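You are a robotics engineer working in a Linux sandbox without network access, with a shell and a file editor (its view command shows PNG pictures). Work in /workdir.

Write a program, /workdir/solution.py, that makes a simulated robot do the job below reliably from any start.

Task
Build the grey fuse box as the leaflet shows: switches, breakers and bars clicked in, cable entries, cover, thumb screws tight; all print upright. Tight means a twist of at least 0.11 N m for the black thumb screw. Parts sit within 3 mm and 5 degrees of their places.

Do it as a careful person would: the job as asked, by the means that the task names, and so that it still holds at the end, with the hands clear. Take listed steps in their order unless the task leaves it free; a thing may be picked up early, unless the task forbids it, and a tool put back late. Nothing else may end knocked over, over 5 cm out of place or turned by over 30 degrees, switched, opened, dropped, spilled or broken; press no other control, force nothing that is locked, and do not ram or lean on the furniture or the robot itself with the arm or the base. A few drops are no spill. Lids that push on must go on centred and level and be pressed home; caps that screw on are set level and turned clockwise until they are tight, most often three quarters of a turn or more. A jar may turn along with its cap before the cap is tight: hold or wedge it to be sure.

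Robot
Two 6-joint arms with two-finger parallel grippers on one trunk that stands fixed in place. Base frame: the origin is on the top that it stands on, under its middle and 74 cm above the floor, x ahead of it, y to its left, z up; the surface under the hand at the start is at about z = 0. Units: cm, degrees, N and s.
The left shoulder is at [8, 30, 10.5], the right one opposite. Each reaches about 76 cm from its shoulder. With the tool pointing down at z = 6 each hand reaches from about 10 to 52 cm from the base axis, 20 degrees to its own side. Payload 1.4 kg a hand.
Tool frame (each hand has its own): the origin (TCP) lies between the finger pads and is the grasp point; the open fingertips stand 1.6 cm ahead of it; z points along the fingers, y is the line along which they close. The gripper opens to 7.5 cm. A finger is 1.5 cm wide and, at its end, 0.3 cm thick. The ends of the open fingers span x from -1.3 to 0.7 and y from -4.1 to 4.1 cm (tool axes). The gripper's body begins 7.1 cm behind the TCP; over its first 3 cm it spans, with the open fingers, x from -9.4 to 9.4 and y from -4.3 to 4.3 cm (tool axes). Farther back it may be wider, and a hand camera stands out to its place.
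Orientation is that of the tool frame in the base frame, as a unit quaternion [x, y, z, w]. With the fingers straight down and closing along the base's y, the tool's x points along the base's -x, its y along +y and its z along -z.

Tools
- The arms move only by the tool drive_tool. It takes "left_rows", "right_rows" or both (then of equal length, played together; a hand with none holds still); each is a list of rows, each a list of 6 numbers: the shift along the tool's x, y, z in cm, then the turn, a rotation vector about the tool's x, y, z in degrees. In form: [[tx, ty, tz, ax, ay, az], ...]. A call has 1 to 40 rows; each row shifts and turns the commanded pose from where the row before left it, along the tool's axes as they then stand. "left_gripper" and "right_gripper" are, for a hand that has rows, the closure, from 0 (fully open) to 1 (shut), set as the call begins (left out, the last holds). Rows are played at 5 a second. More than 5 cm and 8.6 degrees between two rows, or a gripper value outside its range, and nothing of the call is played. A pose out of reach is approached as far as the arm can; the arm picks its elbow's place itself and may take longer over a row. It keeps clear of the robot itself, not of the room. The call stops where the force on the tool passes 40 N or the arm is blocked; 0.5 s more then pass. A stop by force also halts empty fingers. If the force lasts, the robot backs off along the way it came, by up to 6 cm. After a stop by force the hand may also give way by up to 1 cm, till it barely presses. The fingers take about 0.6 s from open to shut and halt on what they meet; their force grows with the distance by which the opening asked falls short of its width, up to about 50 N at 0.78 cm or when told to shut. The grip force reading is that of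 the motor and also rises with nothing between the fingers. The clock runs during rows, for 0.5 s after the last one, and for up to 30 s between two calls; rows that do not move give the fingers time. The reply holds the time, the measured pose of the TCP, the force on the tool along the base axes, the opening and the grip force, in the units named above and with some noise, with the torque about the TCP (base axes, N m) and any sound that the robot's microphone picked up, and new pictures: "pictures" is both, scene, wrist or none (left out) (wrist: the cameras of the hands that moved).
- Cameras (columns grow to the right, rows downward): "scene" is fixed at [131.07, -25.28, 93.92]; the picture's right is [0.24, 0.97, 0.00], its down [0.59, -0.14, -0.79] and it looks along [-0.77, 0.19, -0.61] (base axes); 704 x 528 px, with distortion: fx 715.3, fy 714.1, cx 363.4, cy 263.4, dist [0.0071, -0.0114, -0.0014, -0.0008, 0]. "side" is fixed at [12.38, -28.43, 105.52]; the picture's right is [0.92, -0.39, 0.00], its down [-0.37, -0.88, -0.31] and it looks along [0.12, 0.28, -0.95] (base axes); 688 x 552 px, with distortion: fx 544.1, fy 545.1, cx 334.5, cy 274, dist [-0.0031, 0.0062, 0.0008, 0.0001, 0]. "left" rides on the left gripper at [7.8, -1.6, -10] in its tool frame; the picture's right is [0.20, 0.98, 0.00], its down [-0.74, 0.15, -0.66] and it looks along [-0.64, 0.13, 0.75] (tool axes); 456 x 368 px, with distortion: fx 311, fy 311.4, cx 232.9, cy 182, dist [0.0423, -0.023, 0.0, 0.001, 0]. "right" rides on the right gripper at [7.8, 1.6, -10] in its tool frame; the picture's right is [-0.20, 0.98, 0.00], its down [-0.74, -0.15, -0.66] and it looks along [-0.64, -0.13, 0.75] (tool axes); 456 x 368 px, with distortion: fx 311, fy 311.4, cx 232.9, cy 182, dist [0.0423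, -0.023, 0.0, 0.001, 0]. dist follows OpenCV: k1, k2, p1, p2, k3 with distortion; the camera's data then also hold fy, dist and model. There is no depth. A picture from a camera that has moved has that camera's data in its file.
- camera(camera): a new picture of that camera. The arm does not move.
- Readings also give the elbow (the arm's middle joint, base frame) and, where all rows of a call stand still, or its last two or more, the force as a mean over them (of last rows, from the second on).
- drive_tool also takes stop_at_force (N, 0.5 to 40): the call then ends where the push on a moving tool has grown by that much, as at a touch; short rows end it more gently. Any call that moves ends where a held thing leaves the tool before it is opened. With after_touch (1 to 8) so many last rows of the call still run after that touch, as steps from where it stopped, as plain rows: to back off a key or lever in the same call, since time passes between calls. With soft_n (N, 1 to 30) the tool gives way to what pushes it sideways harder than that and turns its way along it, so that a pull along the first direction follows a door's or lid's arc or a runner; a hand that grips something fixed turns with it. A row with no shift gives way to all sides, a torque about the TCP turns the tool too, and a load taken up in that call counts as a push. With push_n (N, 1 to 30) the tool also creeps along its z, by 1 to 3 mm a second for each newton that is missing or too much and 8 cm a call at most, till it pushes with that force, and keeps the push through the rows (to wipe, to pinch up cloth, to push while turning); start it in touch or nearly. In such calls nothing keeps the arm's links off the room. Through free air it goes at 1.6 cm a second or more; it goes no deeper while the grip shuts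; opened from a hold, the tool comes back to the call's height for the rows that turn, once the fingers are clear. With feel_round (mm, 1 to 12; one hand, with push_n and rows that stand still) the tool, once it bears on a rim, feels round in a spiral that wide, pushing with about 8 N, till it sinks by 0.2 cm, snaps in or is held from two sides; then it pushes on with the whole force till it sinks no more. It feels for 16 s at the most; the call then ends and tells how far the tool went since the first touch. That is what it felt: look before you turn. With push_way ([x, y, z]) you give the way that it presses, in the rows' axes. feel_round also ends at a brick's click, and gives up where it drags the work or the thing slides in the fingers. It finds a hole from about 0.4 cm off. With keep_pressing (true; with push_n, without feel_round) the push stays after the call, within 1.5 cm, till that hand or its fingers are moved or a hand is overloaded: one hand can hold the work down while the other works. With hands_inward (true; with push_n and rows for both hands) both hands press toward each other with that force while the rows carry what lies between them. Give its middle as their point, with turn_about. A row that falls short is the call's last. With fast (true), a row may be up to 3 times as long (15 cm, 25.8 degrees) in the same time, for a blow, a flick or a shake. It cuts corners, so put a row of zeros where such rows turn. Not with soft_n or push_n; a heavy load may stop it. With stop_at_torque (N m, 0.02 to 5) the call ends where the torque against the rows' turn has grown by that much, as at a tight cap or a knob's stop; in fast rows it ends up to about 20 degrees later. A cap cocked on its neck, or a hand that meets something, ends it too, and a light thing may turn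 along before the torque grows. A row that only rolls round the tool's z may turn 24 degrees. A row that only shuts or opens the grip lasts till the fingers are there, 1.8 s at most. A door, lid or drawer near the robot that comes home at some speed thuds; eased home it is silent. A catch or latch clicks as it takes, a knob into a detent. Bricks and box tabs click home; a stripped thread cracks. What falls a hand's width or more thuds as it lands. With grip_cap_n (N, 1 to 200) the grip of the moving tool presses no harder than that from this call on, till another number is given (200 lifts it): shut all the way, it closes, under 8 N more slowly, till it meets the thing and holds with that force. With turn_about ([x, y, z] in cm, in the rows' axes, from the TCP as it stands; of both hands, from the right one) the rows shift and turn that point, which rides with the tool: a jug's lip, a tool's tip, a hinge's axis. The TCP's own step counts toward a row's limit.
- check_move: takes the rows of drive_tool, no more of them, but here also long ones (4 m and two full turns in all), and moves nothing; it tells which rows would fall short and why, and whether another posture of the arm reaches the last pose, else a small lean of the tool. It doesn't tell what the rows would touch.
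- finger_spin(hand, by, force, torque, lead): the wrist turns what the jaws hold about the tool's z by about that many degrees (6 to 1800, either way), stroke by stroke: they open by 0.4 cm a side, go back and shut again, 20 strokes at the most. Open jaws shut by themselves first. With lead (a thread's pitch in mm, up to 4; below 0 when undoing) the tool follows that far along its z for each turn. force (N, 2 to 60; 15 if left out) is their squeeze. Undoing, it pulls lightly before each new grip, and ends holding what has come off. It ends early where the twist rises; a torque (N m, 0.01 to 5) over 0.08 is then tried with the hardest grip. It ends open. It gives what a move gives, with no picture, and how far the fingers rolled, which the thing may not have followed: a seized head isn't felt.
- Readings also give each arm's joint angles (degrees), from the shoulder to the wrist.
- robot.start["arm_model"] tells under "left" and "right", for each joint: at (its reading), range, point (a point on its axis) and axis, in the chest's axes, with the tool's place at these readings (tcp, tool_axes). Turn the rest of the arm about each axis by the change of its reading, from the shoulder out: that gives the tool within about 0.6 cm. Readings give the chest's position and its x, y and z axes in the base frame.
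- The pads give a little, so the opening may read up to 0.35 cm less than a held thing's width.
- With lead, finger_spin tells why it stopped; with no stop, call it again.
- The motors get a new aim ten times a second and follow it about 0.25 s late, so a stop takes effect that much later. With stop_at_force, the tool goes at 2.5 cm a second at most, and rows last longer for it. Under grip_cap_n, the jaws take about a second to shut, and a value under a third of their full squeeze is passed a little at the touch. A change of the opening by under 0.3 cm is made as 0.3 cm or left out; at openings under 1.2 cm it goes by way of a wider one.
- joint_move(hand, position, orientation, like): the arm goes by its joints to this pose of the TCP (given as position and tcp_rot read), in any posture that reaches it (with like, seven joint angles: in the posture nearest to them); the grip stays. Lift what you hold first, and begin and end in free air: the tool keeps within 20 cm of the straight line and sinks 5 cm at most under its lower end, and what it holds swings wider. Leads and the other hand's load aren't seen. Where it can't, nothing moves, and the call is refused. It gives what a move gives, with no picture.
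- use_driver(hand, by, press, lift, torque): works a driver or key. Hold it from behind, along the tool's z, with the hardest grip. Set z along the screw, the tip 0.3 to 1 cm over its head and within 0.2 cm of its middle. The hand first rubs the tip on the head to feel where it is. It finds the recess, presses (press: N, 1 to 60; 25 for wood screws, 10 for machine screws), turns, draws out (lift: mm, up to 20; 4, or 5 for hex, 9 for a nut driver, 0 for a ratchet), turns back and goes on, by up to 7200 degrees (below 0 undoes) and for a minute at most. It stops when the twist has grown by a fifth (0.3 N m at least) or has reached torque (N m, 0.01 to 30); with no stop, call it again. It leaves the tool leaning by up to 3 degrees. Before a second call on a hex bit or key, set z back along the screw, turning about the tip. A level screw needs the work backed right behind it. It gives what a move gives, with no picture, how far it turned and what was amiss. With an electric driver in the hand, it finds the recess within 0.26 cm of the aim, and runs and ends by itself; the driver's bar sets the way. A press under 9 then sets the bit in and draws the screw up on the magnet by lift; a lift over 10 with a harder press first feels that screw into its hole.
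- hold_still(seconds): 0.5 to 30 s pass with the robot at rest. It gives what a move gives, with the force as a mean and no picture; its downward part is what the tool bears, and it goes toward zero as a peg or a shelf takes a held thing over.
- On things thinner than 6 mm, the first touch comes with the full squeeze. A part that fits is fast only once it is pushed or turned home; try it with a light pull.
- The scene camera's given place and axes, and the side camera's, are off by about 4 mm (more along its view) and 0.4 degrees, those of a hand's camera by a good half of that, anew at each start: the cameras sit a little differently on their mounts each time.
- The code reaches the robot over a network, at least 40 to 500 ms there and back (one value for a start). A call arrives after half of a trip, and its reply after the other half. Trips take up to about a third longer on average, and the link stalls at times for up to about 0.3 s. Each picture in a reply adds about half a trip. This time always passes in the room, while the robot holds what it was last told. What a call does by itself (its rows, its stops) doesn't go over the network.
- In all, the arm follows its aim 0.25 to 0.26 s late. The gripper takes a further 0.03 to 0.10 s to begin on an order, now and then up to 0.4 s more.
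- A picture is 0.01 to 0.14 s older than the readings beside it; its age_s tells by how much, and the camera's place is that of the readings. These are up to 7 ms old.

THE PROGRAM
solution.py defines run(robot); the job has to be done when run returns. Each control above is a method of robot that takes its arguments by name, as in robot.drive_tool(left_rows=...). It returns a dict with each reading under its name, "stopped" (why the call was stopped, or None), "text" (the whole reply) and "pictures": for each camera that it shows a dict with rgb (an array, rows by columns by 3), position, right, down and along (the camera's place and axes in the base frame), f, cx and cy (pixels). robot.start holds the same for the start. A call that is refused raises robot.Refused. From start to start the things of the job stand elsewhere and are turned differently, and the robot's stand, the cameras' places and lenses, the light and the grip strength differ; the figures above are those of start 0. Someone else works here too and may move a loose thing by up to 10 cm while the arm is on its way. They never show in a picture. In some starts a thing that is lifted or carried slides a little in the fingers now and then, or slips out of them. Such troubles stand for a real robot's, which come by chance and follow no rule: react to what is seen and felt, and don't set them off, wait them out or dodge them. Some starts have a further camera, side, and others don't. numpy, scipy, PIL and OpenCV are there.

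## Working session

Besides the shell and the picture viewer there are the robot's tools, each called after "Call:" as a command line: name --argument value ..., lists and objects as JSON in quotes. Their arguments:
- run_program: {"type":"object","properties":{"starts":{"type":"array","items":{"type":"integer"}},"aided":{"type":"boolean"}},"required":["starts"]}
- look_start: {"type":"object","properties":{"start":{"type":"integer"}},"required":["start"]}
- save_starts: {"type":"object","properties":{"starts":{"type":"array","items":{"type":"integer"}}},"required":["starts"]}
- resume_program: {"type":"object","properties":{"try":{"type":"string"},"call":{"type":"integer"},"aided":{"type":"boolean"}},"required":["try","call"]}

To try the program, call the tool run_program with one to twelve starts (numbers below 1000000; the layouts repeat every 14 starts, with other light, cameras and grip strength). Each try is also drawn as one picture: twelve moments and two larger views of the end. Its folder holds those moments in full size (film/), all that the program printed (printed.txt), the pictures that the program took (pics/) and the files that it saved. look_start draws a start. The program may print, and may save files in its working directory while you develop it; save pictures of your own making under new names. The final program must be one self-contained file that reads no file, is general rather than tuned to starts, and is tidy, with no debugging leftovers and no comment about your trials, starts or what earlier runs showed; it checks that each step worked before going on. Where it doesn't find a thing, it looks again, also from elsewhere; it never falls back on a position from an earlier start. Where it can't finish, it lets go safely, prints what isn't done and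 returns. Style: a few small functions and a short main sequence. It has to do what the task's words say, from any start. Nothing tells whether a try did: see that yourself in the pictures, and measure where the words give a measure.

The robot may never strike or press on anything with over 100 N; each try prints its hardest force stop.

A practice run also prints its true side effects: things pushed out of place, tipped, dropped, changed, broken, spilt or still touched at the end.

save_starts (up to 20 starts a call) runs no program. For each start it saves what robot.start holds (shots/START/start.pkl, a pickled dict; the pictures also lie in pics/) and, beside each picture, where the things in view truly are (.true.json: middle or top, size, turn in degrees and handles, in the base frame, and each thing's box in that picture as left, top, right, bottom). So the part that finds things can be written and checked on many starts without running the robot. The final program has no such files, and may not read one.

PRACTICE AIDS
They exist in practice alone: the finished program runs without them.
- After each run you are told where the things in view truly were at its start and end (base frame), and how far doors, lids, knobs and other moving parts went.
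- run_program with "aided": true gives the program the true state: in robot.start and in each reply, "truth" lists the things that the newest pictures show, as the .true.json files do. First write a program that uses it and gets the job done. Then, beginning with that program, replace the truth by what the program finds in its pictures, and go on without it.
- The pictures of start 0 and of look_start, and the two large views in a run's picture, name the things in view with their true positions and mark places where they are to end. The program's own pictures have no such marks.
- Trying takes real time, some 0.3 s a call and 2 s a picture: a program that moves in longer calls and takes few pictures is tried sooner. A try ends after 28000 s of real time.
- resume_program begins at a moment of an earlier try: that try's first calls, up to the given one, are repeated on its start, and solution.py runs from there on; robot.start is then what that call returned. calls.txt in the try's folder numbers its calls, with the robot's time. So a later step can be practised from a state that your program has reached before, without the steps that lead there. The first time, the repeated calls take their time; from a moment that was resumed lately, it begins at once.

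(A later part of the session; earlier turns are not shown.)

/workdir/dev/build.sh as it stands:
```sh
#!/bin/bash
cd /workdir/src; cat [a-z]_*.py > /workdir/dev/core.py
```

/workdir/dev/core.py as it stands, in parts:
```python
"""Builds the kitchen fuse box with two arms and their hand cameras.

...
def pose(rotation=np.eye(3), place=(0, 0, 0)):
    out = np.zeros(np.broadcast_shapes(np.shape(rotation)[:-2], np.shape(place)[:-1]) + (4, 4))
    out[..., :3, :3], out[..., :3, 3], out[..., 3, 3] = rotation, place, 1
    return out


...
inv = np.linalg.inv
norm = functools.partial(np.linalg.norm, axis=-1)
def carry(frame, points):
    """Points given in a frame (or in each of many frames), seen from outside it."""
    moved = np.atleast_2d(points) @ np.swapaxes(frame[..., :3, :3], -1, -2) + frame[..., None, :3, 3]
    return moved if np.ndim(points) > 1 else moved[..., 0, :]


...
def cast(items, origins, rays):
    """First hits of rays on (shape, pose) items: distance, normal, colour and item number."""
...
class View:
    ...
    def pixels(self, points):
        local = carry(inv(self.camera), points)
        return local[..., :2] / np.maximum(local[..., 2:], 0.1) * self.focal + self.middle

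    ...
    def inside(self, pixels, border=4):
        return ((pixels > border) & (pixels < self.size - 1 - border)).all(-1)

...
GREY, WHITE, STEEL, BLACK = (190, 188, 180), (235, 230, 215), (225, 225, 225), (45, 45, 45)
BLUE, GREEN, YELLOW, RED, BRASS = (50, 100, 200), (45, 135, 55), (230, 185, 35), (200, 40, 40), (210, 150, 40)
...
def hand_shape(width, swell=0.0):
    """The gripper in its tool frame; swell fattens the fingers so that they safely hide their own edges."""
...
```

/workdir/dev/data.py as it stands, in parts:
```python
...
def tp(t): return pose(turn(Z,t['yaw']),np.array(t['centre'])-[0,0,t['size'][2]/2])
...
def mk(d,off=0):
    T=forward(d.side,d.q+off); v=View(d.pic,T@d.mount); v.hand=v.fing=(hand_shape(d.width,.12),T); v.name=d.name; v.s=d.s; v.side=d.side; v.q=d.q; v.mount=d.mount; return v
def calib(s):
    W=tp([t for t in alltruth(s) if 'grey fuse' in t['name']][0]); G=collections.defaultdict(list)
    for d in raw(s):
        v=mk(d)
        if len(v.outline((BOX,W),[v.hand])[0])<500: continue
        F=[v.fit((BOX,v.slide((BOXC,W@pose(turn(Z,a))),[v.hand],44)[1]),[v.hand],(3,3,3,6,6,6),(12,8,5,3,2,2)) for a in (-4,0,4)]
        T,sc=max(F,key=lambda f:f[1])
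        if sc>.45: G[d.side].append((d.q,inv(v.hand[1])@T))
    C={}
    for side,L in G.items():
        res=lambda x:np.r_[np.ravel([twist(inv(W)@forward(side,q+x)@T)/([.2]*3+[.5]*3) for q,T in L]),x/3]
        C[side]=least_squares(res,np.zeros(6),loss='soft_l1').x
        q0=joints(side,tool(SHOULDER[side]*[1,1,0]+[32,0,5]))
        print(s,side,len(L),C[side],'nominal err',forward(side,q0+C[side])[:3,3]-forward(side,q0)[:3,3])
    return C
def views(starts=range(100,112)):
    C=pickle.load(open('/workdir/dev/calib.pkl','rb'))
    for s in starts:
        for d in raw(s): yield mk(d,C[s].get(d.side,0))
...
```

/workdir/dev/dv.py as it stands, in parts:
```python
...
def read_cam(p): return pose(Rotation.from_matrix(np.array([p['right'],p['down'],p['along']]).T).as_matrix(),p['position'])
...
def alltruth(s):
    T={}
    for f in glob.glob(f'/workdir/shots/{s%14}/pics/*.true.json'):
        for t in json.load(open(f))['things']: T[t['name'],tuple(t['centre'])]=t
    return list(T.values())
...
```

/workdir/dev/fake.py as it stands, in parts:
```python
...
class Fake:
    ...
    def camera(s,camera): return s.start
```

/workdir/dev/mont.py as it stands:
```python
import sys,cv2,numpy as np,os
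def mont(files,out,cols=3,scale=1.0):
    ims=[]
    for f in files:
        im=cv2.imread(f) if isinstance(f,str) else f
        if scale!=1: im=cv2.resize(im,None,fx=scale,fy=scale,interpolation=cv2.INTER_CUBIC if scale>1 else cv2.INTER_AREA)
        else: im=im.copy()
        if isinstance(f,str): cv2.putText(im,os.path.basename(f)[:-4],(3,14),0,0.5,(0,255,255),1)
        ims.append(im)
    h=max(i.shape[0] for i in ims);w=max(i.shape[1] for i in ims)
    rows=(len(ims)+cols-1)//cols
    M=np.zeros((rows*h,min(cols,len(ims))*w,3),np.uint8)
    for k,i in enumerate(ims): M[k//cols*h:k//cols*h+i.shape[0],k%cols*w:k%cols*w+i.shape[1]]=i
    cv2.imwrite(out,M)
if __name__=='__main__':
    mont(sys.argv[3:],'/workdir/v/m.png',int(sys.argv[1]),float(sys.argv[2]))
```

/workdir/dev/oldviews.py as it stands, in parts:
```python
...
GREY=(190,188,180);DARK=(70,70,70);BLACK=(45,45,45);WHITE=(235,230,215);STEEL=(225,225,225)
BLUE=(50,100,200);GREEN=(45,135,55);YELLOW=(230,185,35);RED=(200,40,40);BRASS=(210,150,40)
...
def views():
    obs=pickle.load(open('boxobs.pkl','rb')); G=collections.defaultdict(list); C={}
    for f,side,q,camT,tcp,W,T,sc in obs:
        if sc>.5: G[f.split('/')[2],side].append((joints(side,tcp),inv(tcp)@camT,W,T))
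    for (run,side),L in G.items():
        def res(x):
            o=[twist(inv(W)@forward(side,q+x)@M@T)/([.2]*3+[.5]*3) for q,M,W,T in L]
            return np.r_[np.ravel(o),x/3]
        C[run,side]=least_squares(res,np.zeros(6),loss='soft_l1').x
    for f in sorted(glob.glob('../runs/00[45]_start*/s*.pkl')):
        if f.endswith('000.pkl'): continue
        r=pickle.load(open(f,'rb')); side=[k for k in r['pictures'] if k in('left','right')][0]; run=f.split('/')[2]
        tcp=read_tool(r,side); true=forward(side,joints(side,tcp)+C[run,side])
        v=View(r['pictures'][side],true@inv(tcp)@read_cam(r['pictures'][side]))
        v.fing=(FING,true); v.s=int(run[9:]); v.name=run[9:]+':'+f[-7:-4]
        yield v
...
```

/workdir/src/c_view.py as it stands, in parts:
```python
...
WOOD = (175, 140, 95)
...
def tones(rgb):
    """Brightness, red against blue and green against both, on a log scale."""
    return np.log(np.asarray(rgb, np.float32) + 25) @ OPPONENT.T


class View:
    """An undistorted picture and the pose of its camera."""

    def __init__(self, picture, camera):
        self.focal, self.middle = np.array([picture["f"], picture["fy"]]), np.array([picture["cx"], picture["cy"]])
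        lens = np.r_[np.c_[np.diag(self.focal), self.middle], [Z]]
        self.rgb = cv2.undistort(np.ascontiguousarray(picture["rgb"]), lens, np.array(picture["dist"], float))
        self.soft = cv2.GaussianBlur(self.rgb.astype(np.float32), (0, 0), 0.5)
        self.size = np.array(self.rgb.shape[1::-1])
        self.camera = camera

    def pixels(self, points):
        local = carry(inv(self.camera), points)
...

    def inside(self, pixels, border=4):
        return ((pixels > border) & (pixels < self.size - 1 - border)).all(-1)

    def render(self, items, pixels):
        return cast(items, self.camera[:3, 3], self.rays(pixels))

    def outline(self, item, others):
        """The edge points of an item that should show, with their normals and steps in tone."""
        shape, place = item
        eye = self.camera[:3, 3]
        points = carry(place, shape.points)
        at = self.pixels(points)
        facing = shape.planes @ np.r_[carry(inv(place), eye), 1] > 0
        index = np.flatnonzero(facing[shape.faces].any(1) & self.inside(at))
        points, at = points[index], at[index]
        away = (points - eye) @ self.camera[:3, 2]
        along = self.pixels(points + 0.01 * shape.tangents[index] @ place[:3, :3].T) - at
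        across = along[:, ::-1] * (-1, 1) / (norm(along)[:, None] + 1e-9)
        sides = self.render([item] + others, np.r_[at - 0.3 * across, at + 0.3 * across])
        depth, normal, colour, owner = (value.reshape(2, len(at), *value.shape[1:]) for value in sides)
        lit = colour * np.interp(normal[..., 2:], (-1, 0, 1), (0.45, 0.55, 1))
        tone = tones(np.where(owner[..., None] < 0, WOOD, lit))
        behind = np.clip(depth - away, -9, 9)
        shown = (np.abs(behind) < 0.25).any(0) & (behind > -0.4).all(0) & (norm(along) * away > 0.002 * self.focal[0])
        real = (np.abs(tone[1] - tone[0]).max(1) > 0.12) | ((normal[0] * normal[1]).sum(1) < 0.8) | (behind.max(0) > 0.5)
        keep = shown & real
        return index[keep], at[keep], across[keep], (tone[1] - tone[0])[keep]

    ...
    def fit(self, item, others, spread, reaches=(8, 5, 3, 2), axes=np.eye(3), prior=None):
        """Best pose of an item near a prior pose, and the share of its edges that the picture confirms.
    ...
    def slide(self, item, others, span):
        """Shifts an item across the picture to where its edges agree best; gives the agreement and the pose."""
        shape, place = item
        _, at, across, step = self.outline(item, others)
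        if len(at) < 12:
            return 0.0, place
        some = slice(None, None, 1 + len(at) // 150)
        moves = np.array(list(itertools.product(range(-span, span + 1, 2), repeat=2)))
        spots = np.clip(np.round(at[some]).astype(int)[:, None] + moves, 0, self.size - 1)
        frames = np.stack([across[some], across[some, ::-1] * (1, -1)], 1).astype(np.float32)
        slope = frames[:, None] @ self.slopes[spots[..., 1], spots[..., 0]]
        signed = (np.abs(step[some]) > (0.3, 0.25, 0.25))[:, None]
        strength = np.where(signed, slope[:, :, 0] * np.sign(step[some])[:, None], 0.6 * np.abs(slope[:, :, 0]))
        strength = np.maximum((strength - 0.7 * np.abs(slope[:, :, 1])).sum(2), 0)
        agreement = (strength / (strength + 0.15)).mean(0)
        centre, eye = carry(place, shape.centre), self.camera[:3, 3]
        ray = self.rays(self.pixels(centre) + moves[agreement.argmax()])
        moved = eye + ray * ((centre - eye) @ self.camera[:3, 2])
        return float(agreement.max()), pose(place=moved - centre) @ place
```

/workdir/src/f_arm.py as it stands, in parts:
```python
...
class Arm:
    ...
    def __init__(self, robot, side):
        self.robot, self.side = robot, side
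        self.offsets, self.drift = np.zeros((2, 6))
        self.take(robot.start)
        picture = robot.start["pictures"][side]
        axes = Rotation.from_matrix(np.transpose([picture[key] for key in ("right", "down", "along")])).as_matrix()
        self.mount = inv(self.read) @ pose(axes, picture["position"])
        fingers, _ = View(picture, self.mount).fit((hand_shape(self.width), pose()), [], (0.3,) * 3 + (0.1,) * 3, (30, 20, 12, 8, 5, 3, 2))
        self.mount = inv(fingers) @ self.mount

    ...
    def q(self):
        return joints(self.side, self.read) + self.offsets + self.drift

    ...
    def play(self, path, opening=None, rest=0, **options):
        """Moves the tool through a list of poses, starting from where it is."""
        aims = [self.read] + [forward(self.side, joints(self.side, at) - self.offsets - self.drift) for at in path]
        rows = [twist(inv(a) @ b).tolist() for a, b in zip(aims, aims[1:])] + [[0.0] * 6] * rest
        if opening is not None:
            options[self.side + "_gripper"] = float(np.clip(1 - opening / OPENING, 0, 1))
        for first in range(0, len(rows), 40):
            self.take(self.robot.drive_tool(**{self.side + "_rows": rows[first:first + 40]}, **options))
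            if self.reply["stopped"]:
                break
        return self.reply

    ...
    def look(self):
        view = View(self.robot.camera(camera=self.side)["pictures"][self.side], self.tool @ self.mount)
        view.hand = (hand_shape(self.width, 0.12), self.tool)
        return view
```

```bash
cd /workdir; dev/py - <<'E'
from dv import *
for s in range(14):
    print('--',s)
    T=sorted(alltruth(s),key=lambda t:t['name'])
    print('; '.join('%s %s y%d t%d'%(t['name'].replace('circuit ','').replace('black ','').replace(' fuse box',''),' '.join('%.1f'%x for x in t['centre']),t['yaw'],t['tilt']) for t in T if 'breaker' not in t['name'] and 'board' not in t['name']))
import data
v=[v for v in data.views([100])]
print(len(v))
cv2.imwrite('/workdir/v/m.png',cv2.resize(v[-1].rgb[...,::-1],None,fx=2.5,fy=2.5,interpolation=cv2.INTER_CUBIC))
E
```

```text
-- 0
cable entry 23.1 1.9 2.6 y-69 t0; cable entry 15.4 -36.7 1.4 y-146 t0; thumb screw 6.9 2.1 1.3 y126 t93; thumb screw 20.3 -18.5 1.9 y-6 t146; trip switch 51.7 19.1 2.6 y0 t103; blue neutral bar 41.5 29.6 2.5 y0 t0; green earth bar 41.0 36.2 1.9 y-169 t90; grey 36.0 0.0 4.2 y-90 t0; red main switch 41.5 23.6 5.0 y-90 t0; white cover 39.5 -26.0 3.3 y-90 t0
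-- 1
cable entry 22.5 -6.0 2.6 y-13 t0; cable entry 16.6 -5.3 1.4 y131 t0; thumb screw 13.6 -12.1 1.3 y14 t93; thumb screw 20.5 -24.2 1.9 y28 t137; trip switch 41.5 16.6 5.0 y-90 t0; blue neutral bar 49.7 24.1 1.9 y-125 t90; green earth bar 49.9 33.3 1.9 y3 t90; grey 36.0 0.0 4.2 y-90 t0; red main switch 41.5 23.6 5.0 y-90 t0; white cover 39.5 -26.0 3.3 y-90 t0
-- 2
cable entry 18.5 1.6 1.4 y136 t0; cable entry 19.8 -28.9 1.4 y60 t0; thumb screw 17.3 -15.7 1.3 y-33 t93; thumb screw 19.6 -17.3 1.3 y158 t93; trip switch 38.2 17.9 3.0 y118 t90; blue neutral bar 51.3 29.4 0.7 y90 t90; green earth bar 39.5 34.6 1.9 y-33 t90; grey 36.0 0.0 4.2 y-90 t0; red main switch 41.5 23.6 5.0 y-90 t0; white cover 45.0 -27.1 3.2 y92 t4
-- 3
cable entry 13.3 -24.9 1.4 y-87 t0; cable entry 11.6 12.5 1.4 y-116 t0; thumb screw 15.3 -19.6 1.6 y-9 t180; thumb screw 13.3 0.1 0.9 y-32 t61; trip switch 36.5 21.6 5.0 y-90 t0; blue neutral bar 44.8 36.1 1.9 y54 t90; green earth bar 34.8 42.8 1.9 y168 t90; grey 31.0 5.0 4.2 y-90 t0; red main switch 36.5 28.6 5.0 y-90 t0; white cover 34.5 -21.0 3.3 y-90 t0
-- 4
cable entry 16.5 -11.6 1.4 y-12 t0; cable entry 19.2 -5.7 1.4 y122 t0; thumb screw 20.3 -26.7 1.6 y178 t180; thumb screw 15.1 -32.6 0.9 y55 t61; trip switch 39.4 17.2 3.0 y-99 t90; blue neutral bar 41.5 29.6 2.5 y0 t0; green earth bar 40.4 33.7 1.9 y-155 t90; grey 36.0 0.0 4.2 y-90 t0; red main switch 41.5 23.6 5.0 y-90 t0; white cover 41.2 -25.4 3.3 y85 t0
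-- 5
cable entry 20.1 8.5 0.7 y-97 t90; cable entry 19.4 -30.3 1.4 y-55 t0; thumb screw 24.4 -24.7 2.5 y125 t93; thumb screw 19.7 -2.8 1.3 y39 t93; trip switch 41.5 16.6 5.0 y-90 t0; blue neutral bar 48.0 26.4 1.9 y86 t90; green earth bar 38.8 36.5 1.9 y-38 t90; grey 36.0 0.0 4.2 y-90 t0; red main switch 41.5 23.6 5.0 y-90 t0; white cover 41.5 -26.1 3.3 y-168 t0
-- 6
cable entry 17.9 0.9 1.4 y109 t0; cable entry 22.5 -13.9 2.6 y157 t0; thumb screw 17.9 -33.2 0.9 y168 t61; thumb screw 16.8 -14.4 1.3 y152 t93; trip switch 41.5 16.6 5.0 y-90 t0; blue neutral bar 38.8 30.0 1.9 y28 t90; green earth bar 46.8 35.9 1.9 y133 t90; grey 36.0 0.0 4.2 y-90 t0; red main switch 41.5 23.6 5.0 y-90 t0; white cover 41.9 -28.6 3.3 y-176 t0
-- 7
cable entry 20.4 -12.2 2.0 y-131 t22; cable entry 22.3 2.8 2.6 y41 t0; thumb screw 25.0 -24.8 2.5 y48 t93; thumb screw 21.8 -19.9 1.5 y-170 t101; trip switch 38.3 16.9 3.0 y114 t90; blue neutral bar 39.1 29.8 1.9 y168 t90; fuse box leaflet 62.9 -9.1 13.3 y-88 t0; green earth bar 47.8 35.5 1.9 y-164 t90; grey 36.0 0.0 4.2 y-90 t0; red main switch 51.7 26.0 2.6 y0 t90; white cover 39.5 -26.0 3.3 y-90 t0
-- 8
cable entry 19.7 -37.1 1.4 y49 t0; cable entry 20.0 7.1 0.7 y72 t90; thumb screw 20.6 -23.8 1.3 y126 t93; thumb screw 21.4 -29.3 1.4 y-39 t98; trip switch 42.7 17.7 3.0 y114 t90; blue neutral bar 51.7 29.8 1.5 y173 t92; green earth bar 48.2 34.4 1.9 y179 t90; grey 36.0 0.0 4.2 y-90 t0; red main switch 41.5 23.6 5.0 y-90 t0; white cover 39.5 -26.0 3.3 y-90 t0
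-- 9
cable entry 18.9 -6.6 1.4 y-5 t0; cable entry 17.2 -28.9 1.4 y144 t0; thumb screw 20.0 -8.8 1.3 y42 t93; thumb screw 25.7 -16.0 2.5 y-117 t93; trip switch 51.3 16.9 2.7 y0 t105; blue neutral bar 45.3 35.1 1.9 y-24 t90; green earth bar 36.4 40.6 1.9 y-106 t90; grey 36.0 5.0 4.2 y-90 t0; red main switch 51.9 27.5 2.5 y0 t105; white cover 39.5 -21.0 3.3 y-90 t0
-- 10
cable entry 19.2 -31.1 0.7 y-64 t90; cable entry 16.1 -23.7 1.4 y19 t0; thumb screw 18.0 -3.4 1.3 y-81 t93; thumb screw 15.5 -20.4 0.9 y20 t61; trip switch 51.3 2.5 2.7 y0 t106; blue neutral bar 48.9 27.1 1.9 y-112 t90; green earth bar 48.1 36.5 1.9 y172 t90; grey 36.0 0.0 4.2 y-90 t0; red main switch 41.5 23.6 5.0 y-90 t0; white cover 39.5 -26.0 3.3 y-90 t0
-- 11
cable entry 18.2 14.6 1.4 y55 t0; cable entry 15.7 -37.5 1.4 y-50 t0; thumb screw 24.7 -16.8 2.5 y34 t93; thumb screw 21.3 -15.2 1.4 y-42 t97; trip switch 51.6 16.7 2.6 y0 t106; blue neutral bar 46.8 29.5 1.9 y-24 t90; green earth bar 38.6 37.0 1.9 y137 t90; grey 36.0 0.0 4.2 y-90 t0; red main switch 41.5 23.6 5.0 y-90 t0; white cover 39.5 -26.0 3.3 y-90 t0
-- 12
cable entry 18.5 -2.5 1.4 y-158 t0; cable entry 20.4 -9.8 2.1 y3 t21; thumb screw 20.1 -18.6 1.3 y-140 t93; thumb screw 25.3 -16.9 2.5 y111 t93; trip switch 41.5 16.6 5.0 y-90 t0; blue neutral bar 37.6 32.5 1.9 y8 t90; green earth bar 38.1 37.9 1.9 y163 t90; grey 36.0 0.0 4.2 y-90 t0; red main switch 51.2 33.6 2.8 y0 t85; white cover 39.5 -26.0 3.3 y-90 t0
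-- 13
cable entry 15.6 13.8 2.1 y-25 t22; cable entry 14.1 -1.3 1.4 y138 t0; thumb screw 6.2 12.5 1.3 y125 t93; thumb screw 14.6 -6.8 1.3 y0 t93; trip switch 45.8 8.2 2.8 y0 t80; blue neutral bar 36.5 34.6 2.5 y0 t0; green earth bar 42.8 41.5 1.9 y51 t90; grey 31.0 5.0 4.2 y-90 t0; red main switch 34.4 26.8 3.0 y1 t90; white cover 34.5 -21.0 3.3 y-90 t0
11
```

View /workdir/v/m.png

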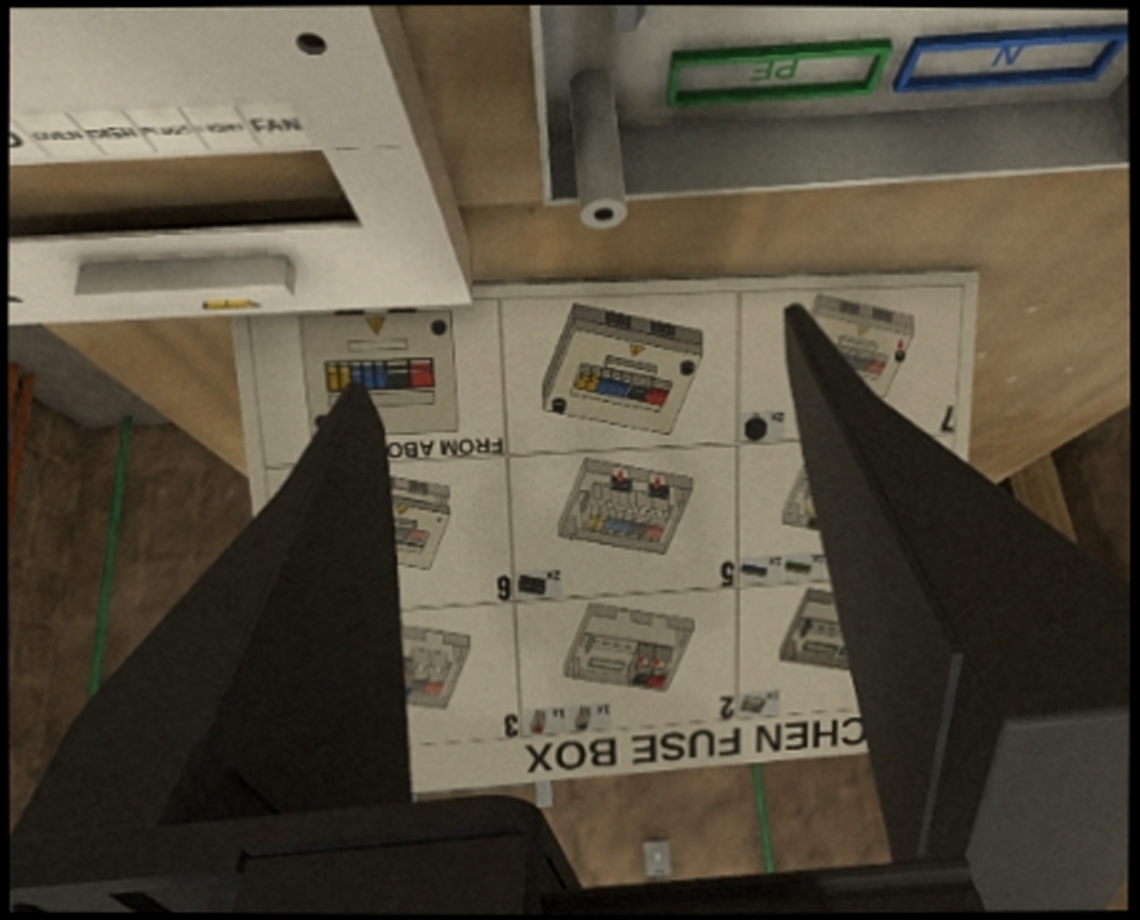

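```bash
cd /workdir/dev; cat mont.py; ./py - <<'E'
from dv import *
import oldviews
ims=[]
for v in oldviews.views():
    for t in alltruth(v.s):
        if ' bar' in t['name']:
            c=np.array(t['centre']); uv=v.pixels(c); d=norm(c-v.camera[:3,3])
            if v.inside(uv,40) and uv[1]<200 and d<27:
                r=4.5*311/d; k=150/r; M=np.array([[-k,0,150+uv[0]*k],[0,-k,150+uv[1]*k]])
                im=cv2.warpAffine(v.rgb[...,::-1],M,(300,300),flags=cv2.INTER_CUBIC); im=(255*(im/255.)**.7).astype(np.uint8)
                cv2.putText(im,'%s %.0f'%(v.name,d),(2,12),0,.4,(0,255,255),1); ims.append((d,im))
ims.sort(key=lambda a:a[0]); print(len(ims))
I=[i for _,i in ims[:12]]
cv2.imwrite('/workdir/v/m.png',np.vstack([np.hstack(I[k:k+4]) for k in range(0,len(I)//4*4,4)]))
E
```

```text
import sys,cv2,numpy as np,os
def mont(files,out,cols=3,scale=1.0):
    ims=[]
    for f in files:
        im=cv2.imread(f) if isinstance(f,str) else f
        if scale!=1: im=cv2.resize(im,None,fx=scale,fy=scale,interpolation=cv2.INTER_CUBIC if scale>1 else cv2.INTER_AREA)
        else: im=im.copy()
        if isinstance(f,str): cv2.putText(im,os.path.basename(f)[:-4],(3,14),0,0.5,(0,255,255),1)
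        ims.append(im)
    h=max(i.shape[0] for i in ims);w=max(i.shape[1] for i in ims)
    rows=(len(ims)+cols-1)//cols
    M=np.zeros((rows*h,min(cols,len(ims))*w,3),np.uint8)
    for k,i in enumerate(ims): M[k//cols*h:k//cols*h+i.shape[0],k%cols*w:k%cols*w+i.shape[1]]=i
    cv2.imwrite(out,M)
if __name__=='__main__':
    mont(sys.argv[3:],'/workdir/v/m.png',int(sys.argv[1]),float(sys.argv[2]))
30
```

View /workdir/v/m.png

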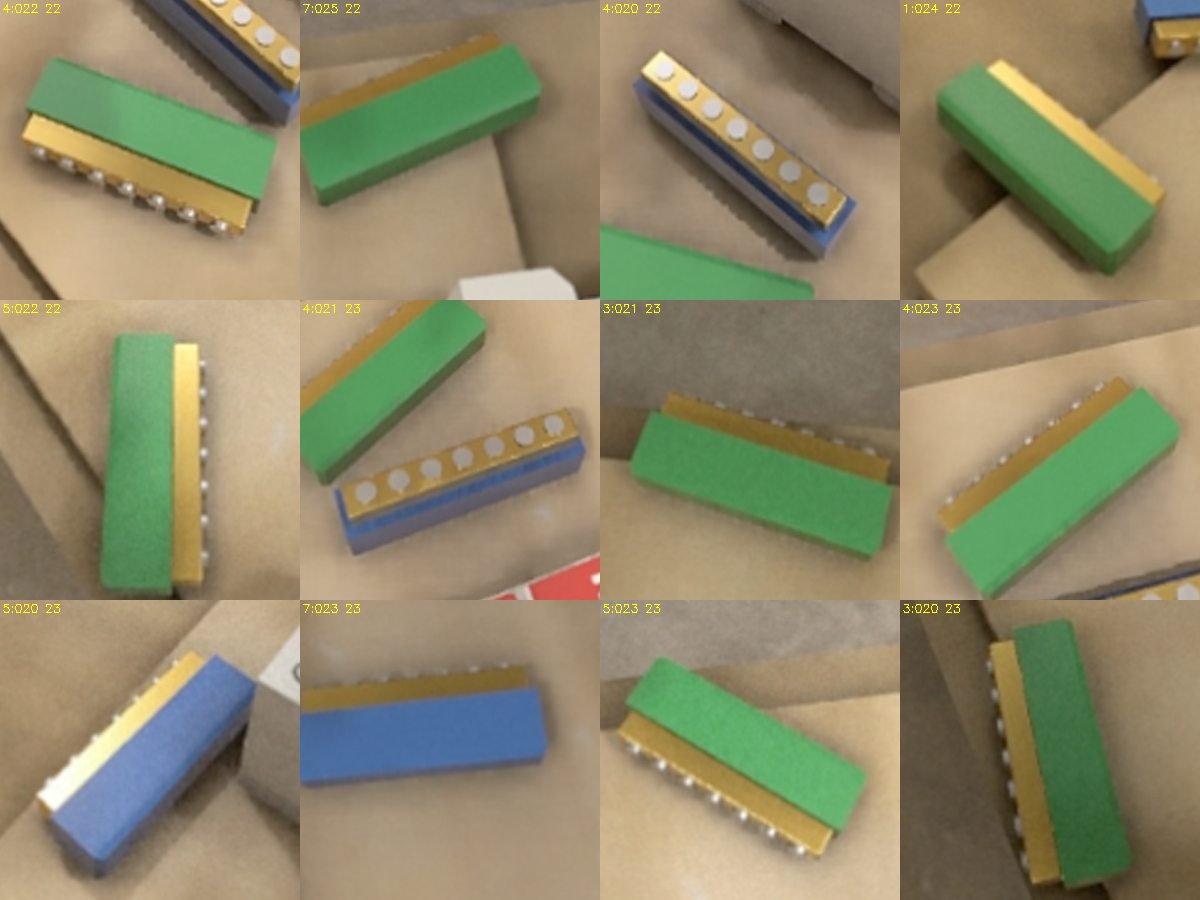

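```bash
cd /workdir/src; python - <<'E'
import re
s=open('c_view.py').read()
s=s.replace('''class View:
    """An undistorted picture and the pose of its camera."""

    def __init__(self, picture, camera):
''','''def hues(tone):
    """Sorts tones into bare wood, neutral things and the four colours of the kit."""
    warm, green = tone[..., 1], tone[..., 2]
    rules = (warm < -0.3, (green < -0.15) & (warm > 0.3), warm > 0.62, green > 0.35, warm < 0.17)
    return np.select(rules, ("blue", "red", "yellow", "green", "neutral"), "wood")


class View:
    """An undistorted picture, the pose of its camera and the gripper that shows in it."""

    def __init__(self, picture, camera, hand):
''')
s=s.replace("        self.camera = camera\n","        self.camera, self.eye, self.hand = camera, camera[:3, 3], hand\n")
s=s.replace("cast(items, self.camera[:3, 3], self.rays(pixels))","cast(items, self.eye, self.rays(pixels))")
s=s.replace("        eye = self.camera[:3, 3]\n        points = carry(place, shape.points)","        points = carry(place, shape.points)")
s=s.replace("carry(inv(place), eye), 1]","carry(inv(place), self.eye), 1]").replace("away = (points - eye) @ self.camera[:3, 2]","away = self.depth(points)")
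s=s.replace('''        centre, eye = carry(place, shape.centre), self.camera[:3, 3]
''','''        centre = carry(place, shape.centre)
''').replace("moved = eye + ray * ((centre - eye) @ self.camera[:3, 2])","moved = self.eye + ray * self.depth(centre)")
s=s.replace('''    def inside(self, pixels''','''    def depth(self, points):
        return (points - self.eye) @ self.camera[:3, 2]

    def at_height(self, pixels, height):
        rays = self.rays(pixels)
        return self.eye + rays * ((height - self.eye[2]) / np.minimum(rays[..., 2:], -0.01))

    def inside(self, pixels''')
s=s.rstrip()+'''

    def silhouette(self, items):
        mask = np.zeros(self.size[::-1], np.uint8)
        for shape, place in items:
            for corners, _ in shape.solids:
                cv2.fillConvexPoly(mask, cv2.convexHull(np.int32(self.pixels(carry(place, corners)))), 1)
        return mask

    @functools.cached_property
    def tone(self):
        """Tones with the colour cast taken out by the grey fingers, and brightness against that of the wood."""
        tone = tones(cv2.GaussianBlur(self.soft, (0, 0), 0.8))
        fingers = cv2.erode(self.silhouette([self.hand]), np.ones((21, 21))) > 0
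        tone -= np.median(tone[fingers], 0)
        wood = ~fingers & (tone[..., 1] > 0.2) & (tone[..., 1] < 0.5)
        tone[..., 0] -= np.median(tone[wood, 0]) if wood.mean() > 0.03 else 0.6
        return tone

    @functools.cached_property
    def hue(self):
        return hues(self.tone)

    def colours_agree(self, item, others):
        """For each hue that an item should show, the share of it that does; gives their mean."""
        shape, place = item
        corners = np.clip(self.pixels(carry(place, shape.corners)), 3, self.size - 4)
        grid = np.stack(np.meshgrid(*np.linspace(corners.min(0), corners.max(0), 45).T), -1).reshape(-1, 2).round()
        _, normal, colour, owner = self.render([item] + others, grid)
        if (owner == 0).sum() < 20:
            return 0.0
        (x, y), model, up = grid[owner == 0].astype(int).T, tones(colour[owner == 0]), normal[owner == 0, 2] > 0.7
        light, hue = self.tone[y, x, 0], hues(model)
        shade = np.where(model[:, 0] < 4.5, light < 0, light > np.where(up, -0.15, -0.7)) | (hue != "neutral")
        good = (self.hue[y, x] == hue) & shade
        groups = np.char.add(hue, np.where(model[:, 0] < 4.5, "dark", ""))
        shares = [(good[groups == group].mean(), min((groups == group).mean(), 0.1)) for group in np.unique(groups)]
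        return float(np.average([share for share, _ in shares], weights=[weight for _, weight in shares]))

'''
open('c_view.py','w').write(s)
s=open('f_arm.py').read()
s=s.replace("self.offsets, self.drift = np.zeros((2, 6))","self.offsets = np.zeros(6)").replace(" + self.drift","").replace(" - self.drift","")
s=s.replace("fingers, _ = View(picture, self.mount).fit((hand_shape(self.width), pose()), [],","hand = hand_shape(self.width), pose()\n        fingers, _ = View(picture, self.mount, hand).fit(hand, [],")
s=s.replace('''        view = View(self.robot.camera(camera=self.side)["pictures"][self.side], self.tool @ self.mount)
        view.hand = (hand_shape(self.width, 0.12), self.tool)
        return view
''','''        picture = self.robot.camera(camera=self.side)["pictures"][self.side]
        return View(picture, self.tool @ self.mount, (hand_shape(self.width, 0.12), self.tool))
''')
open('f_arm.py','w').write(s)
s=open('../dev/data.py').read()
s=s.replace("v=View(d.pic,T@d.mount); v.hand=v.fing=(hand_shape(d.width,.12),T);","v=View(d.pic,T@d.mount,(hand_shape(d.width,.12),T));")
open('../dev/data.py','w').write(s)
s=open('../dev/oldviews.py').read()
s=s.replace("v=View(r['pictures'][side],true@inv(tcp)@read_cam(r['pictures'][side]))","v=View(r['pictures'][side],true@inv(tcp)@read_cam(r['pictures'][side]),(hand_shape(7.5,.12),true))")
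open('../dev/oldviews.py','w').write(s)
E
bash ../dev/build.sh; cd ../dev; ./py - <<'E'
from dv import *
import data
for n,c in dict(GREY=GREY,WHITE=WHITE,STEEL=STEEL,BLACK=BLACK,BLUE=BLUE,GREEN=GREEN,YELLOW=YELLOW,RED=RED,BRASS=BRASS,WOOD=WOOD,sign=(150,120,25)).items(): print(n,tones(c),hues(tones(c)))
pal=dict(wood=(90,130,170),neutral=(200,200,200),blue=(255,60,0),green=(0,200,0),yellow=(0,230,255),red=(0,0,255))
ims=[]
for v in data.views([100,101,103,104,106,107,109,110]):
    if v.name[-2:] in (('03','07') if v.s%2 else ('02','09')):
        im=np.zeros_like(v.rgb)
        for k,c in pal.items(): im[v.hue==k]=c
        im[(v.hue=='neutral')&(v.tone[...,0]<-.2)]=40
        ims+=[v.rgb[::-1,::-1,::-1],im[::-1,::-1]]
mont(ims,'/workdir/v/m.png',6,.56)
E
```

```text
GREY [5.35 0.05 0.02] neutral
WHITE [5.53 0.08 0.03] neutral
STEEL [5.52 0.   0.  ] neutral
BLACK [4.25 0.   0.  ] neutral
BLUE [ 4.85 -1.1  -0.05] blue
GREEN [ 4.57 -0.13  1.06] green
YELLOW [5.   1.45 0.74] yellow
RED [ 4.58  1.24 -0.87] red
BRASS [4.94 1.29 0.49] yellow
WOOD [5.06 0.51 0.09] wood
sign [4.69 1.25 0.61] yellow
```

View /workdir/v/m.png

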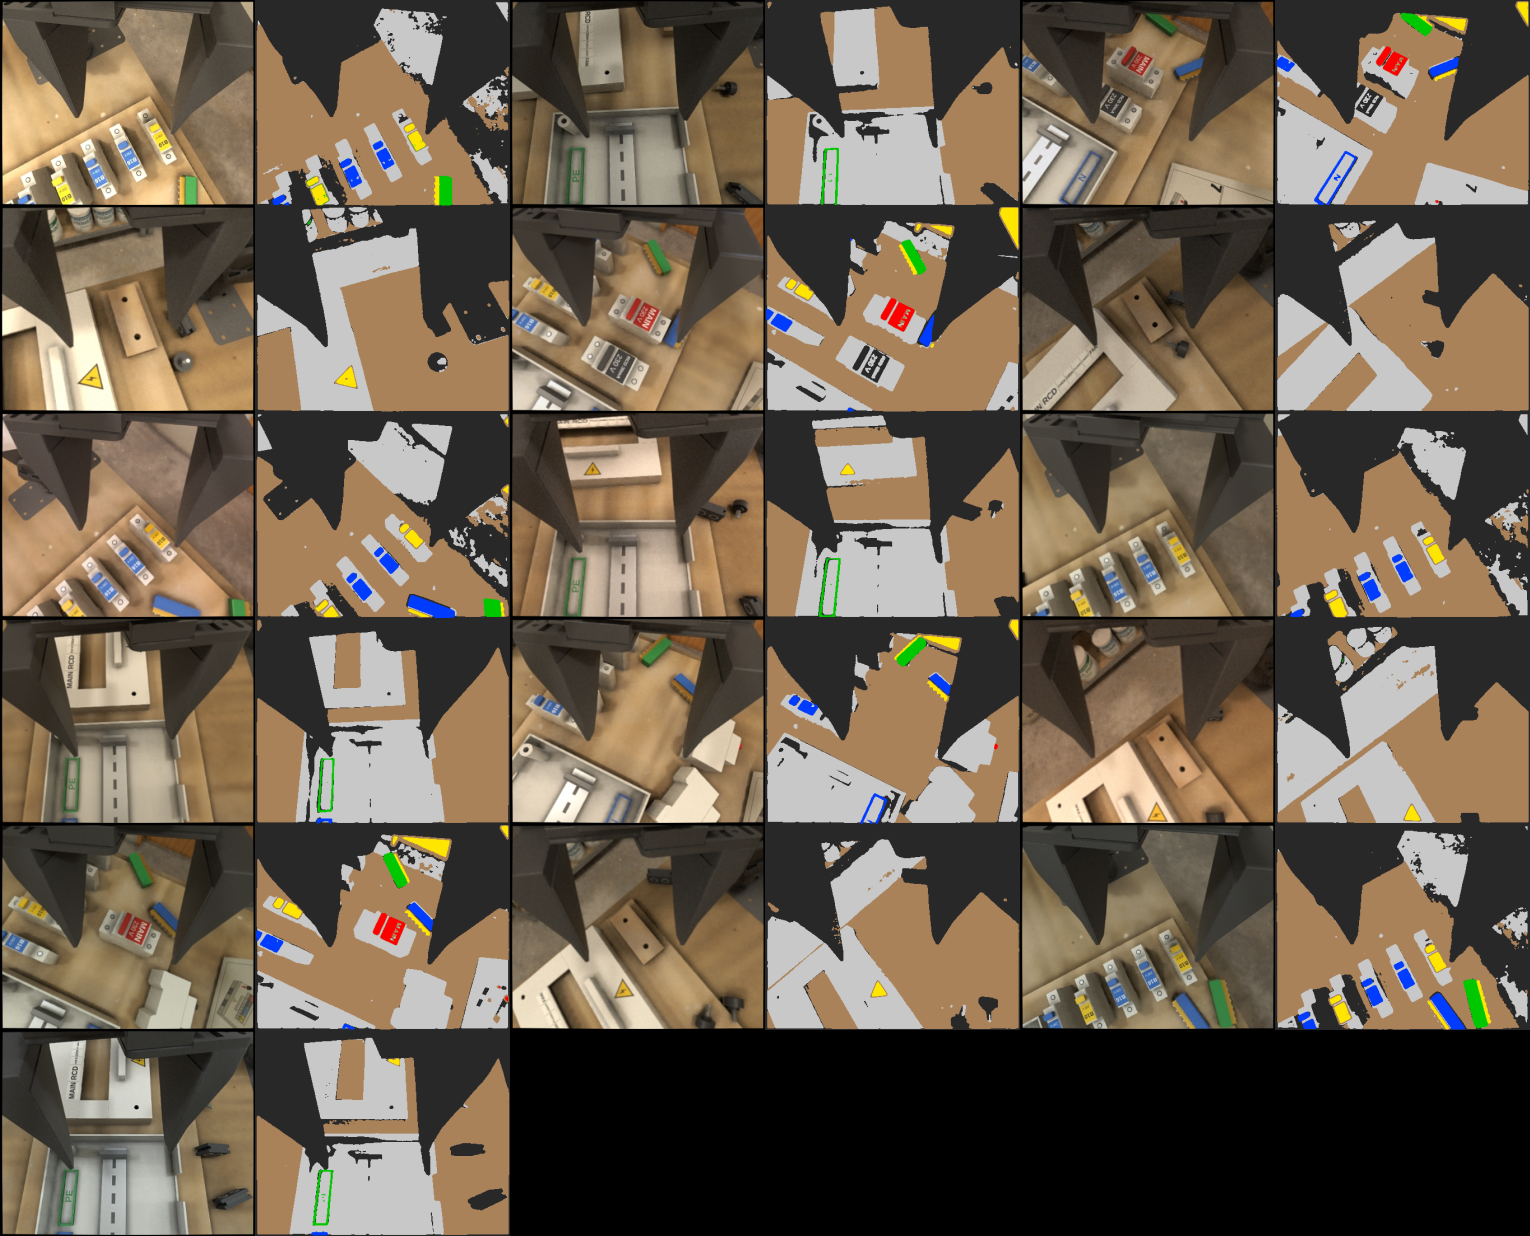

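```bash
cd /workdir/dev; ./py - <<'E'
from dv import *
import data
# block with holes, board, plates, leaflet: look at projections
ims=[]
for v in data.views([104,107,110]):
    if v.name[-2:] in ('06','07','11'):
        W=data.tp([t for t in alltruth(v.s) if 'grey fuse' in t['name']][0])
        # top-down rectification at height h
        for h in ((3.0,) if v.name[-2:]!='11' else (0.,)):
            gx,gy=np.meshgrid(np.arange(36,0,-.08),np.arange(-14,-50,-.08),indexing='ij') if h else np.meshgrid(np.arange(76,40,-.08),np.arange(10,-26,-.08),indexing='ij')
            P=np.stack([gx,gy,0*gx+h],-1); uv=v.pixels(P.reshape(-1,3)).reshape(*gx.shape,2).astype(np.float32)
            im=cv2.remap(v.rgb[...,::-1],uv,None,cv2.INTER_CUBIC)
            for k in range(0,36,5):
                cv2.putText(im,str(int(gx[int(k/.08),0]+.5)),(0,int(k/.08)+4),0,.35,(0,255,255),1); cv2.putText(im,str(round(gy[0,int(k/.08)])),(int(k/.08)-8,10),0,.35,(0,255,255),1)
            im[::62][:, ::4]=255; im[::4,::62]=255
            ims.append(im)
mont(ims,'/workdir/v/m.png',3,1)
E
```

```text
(no output)
```

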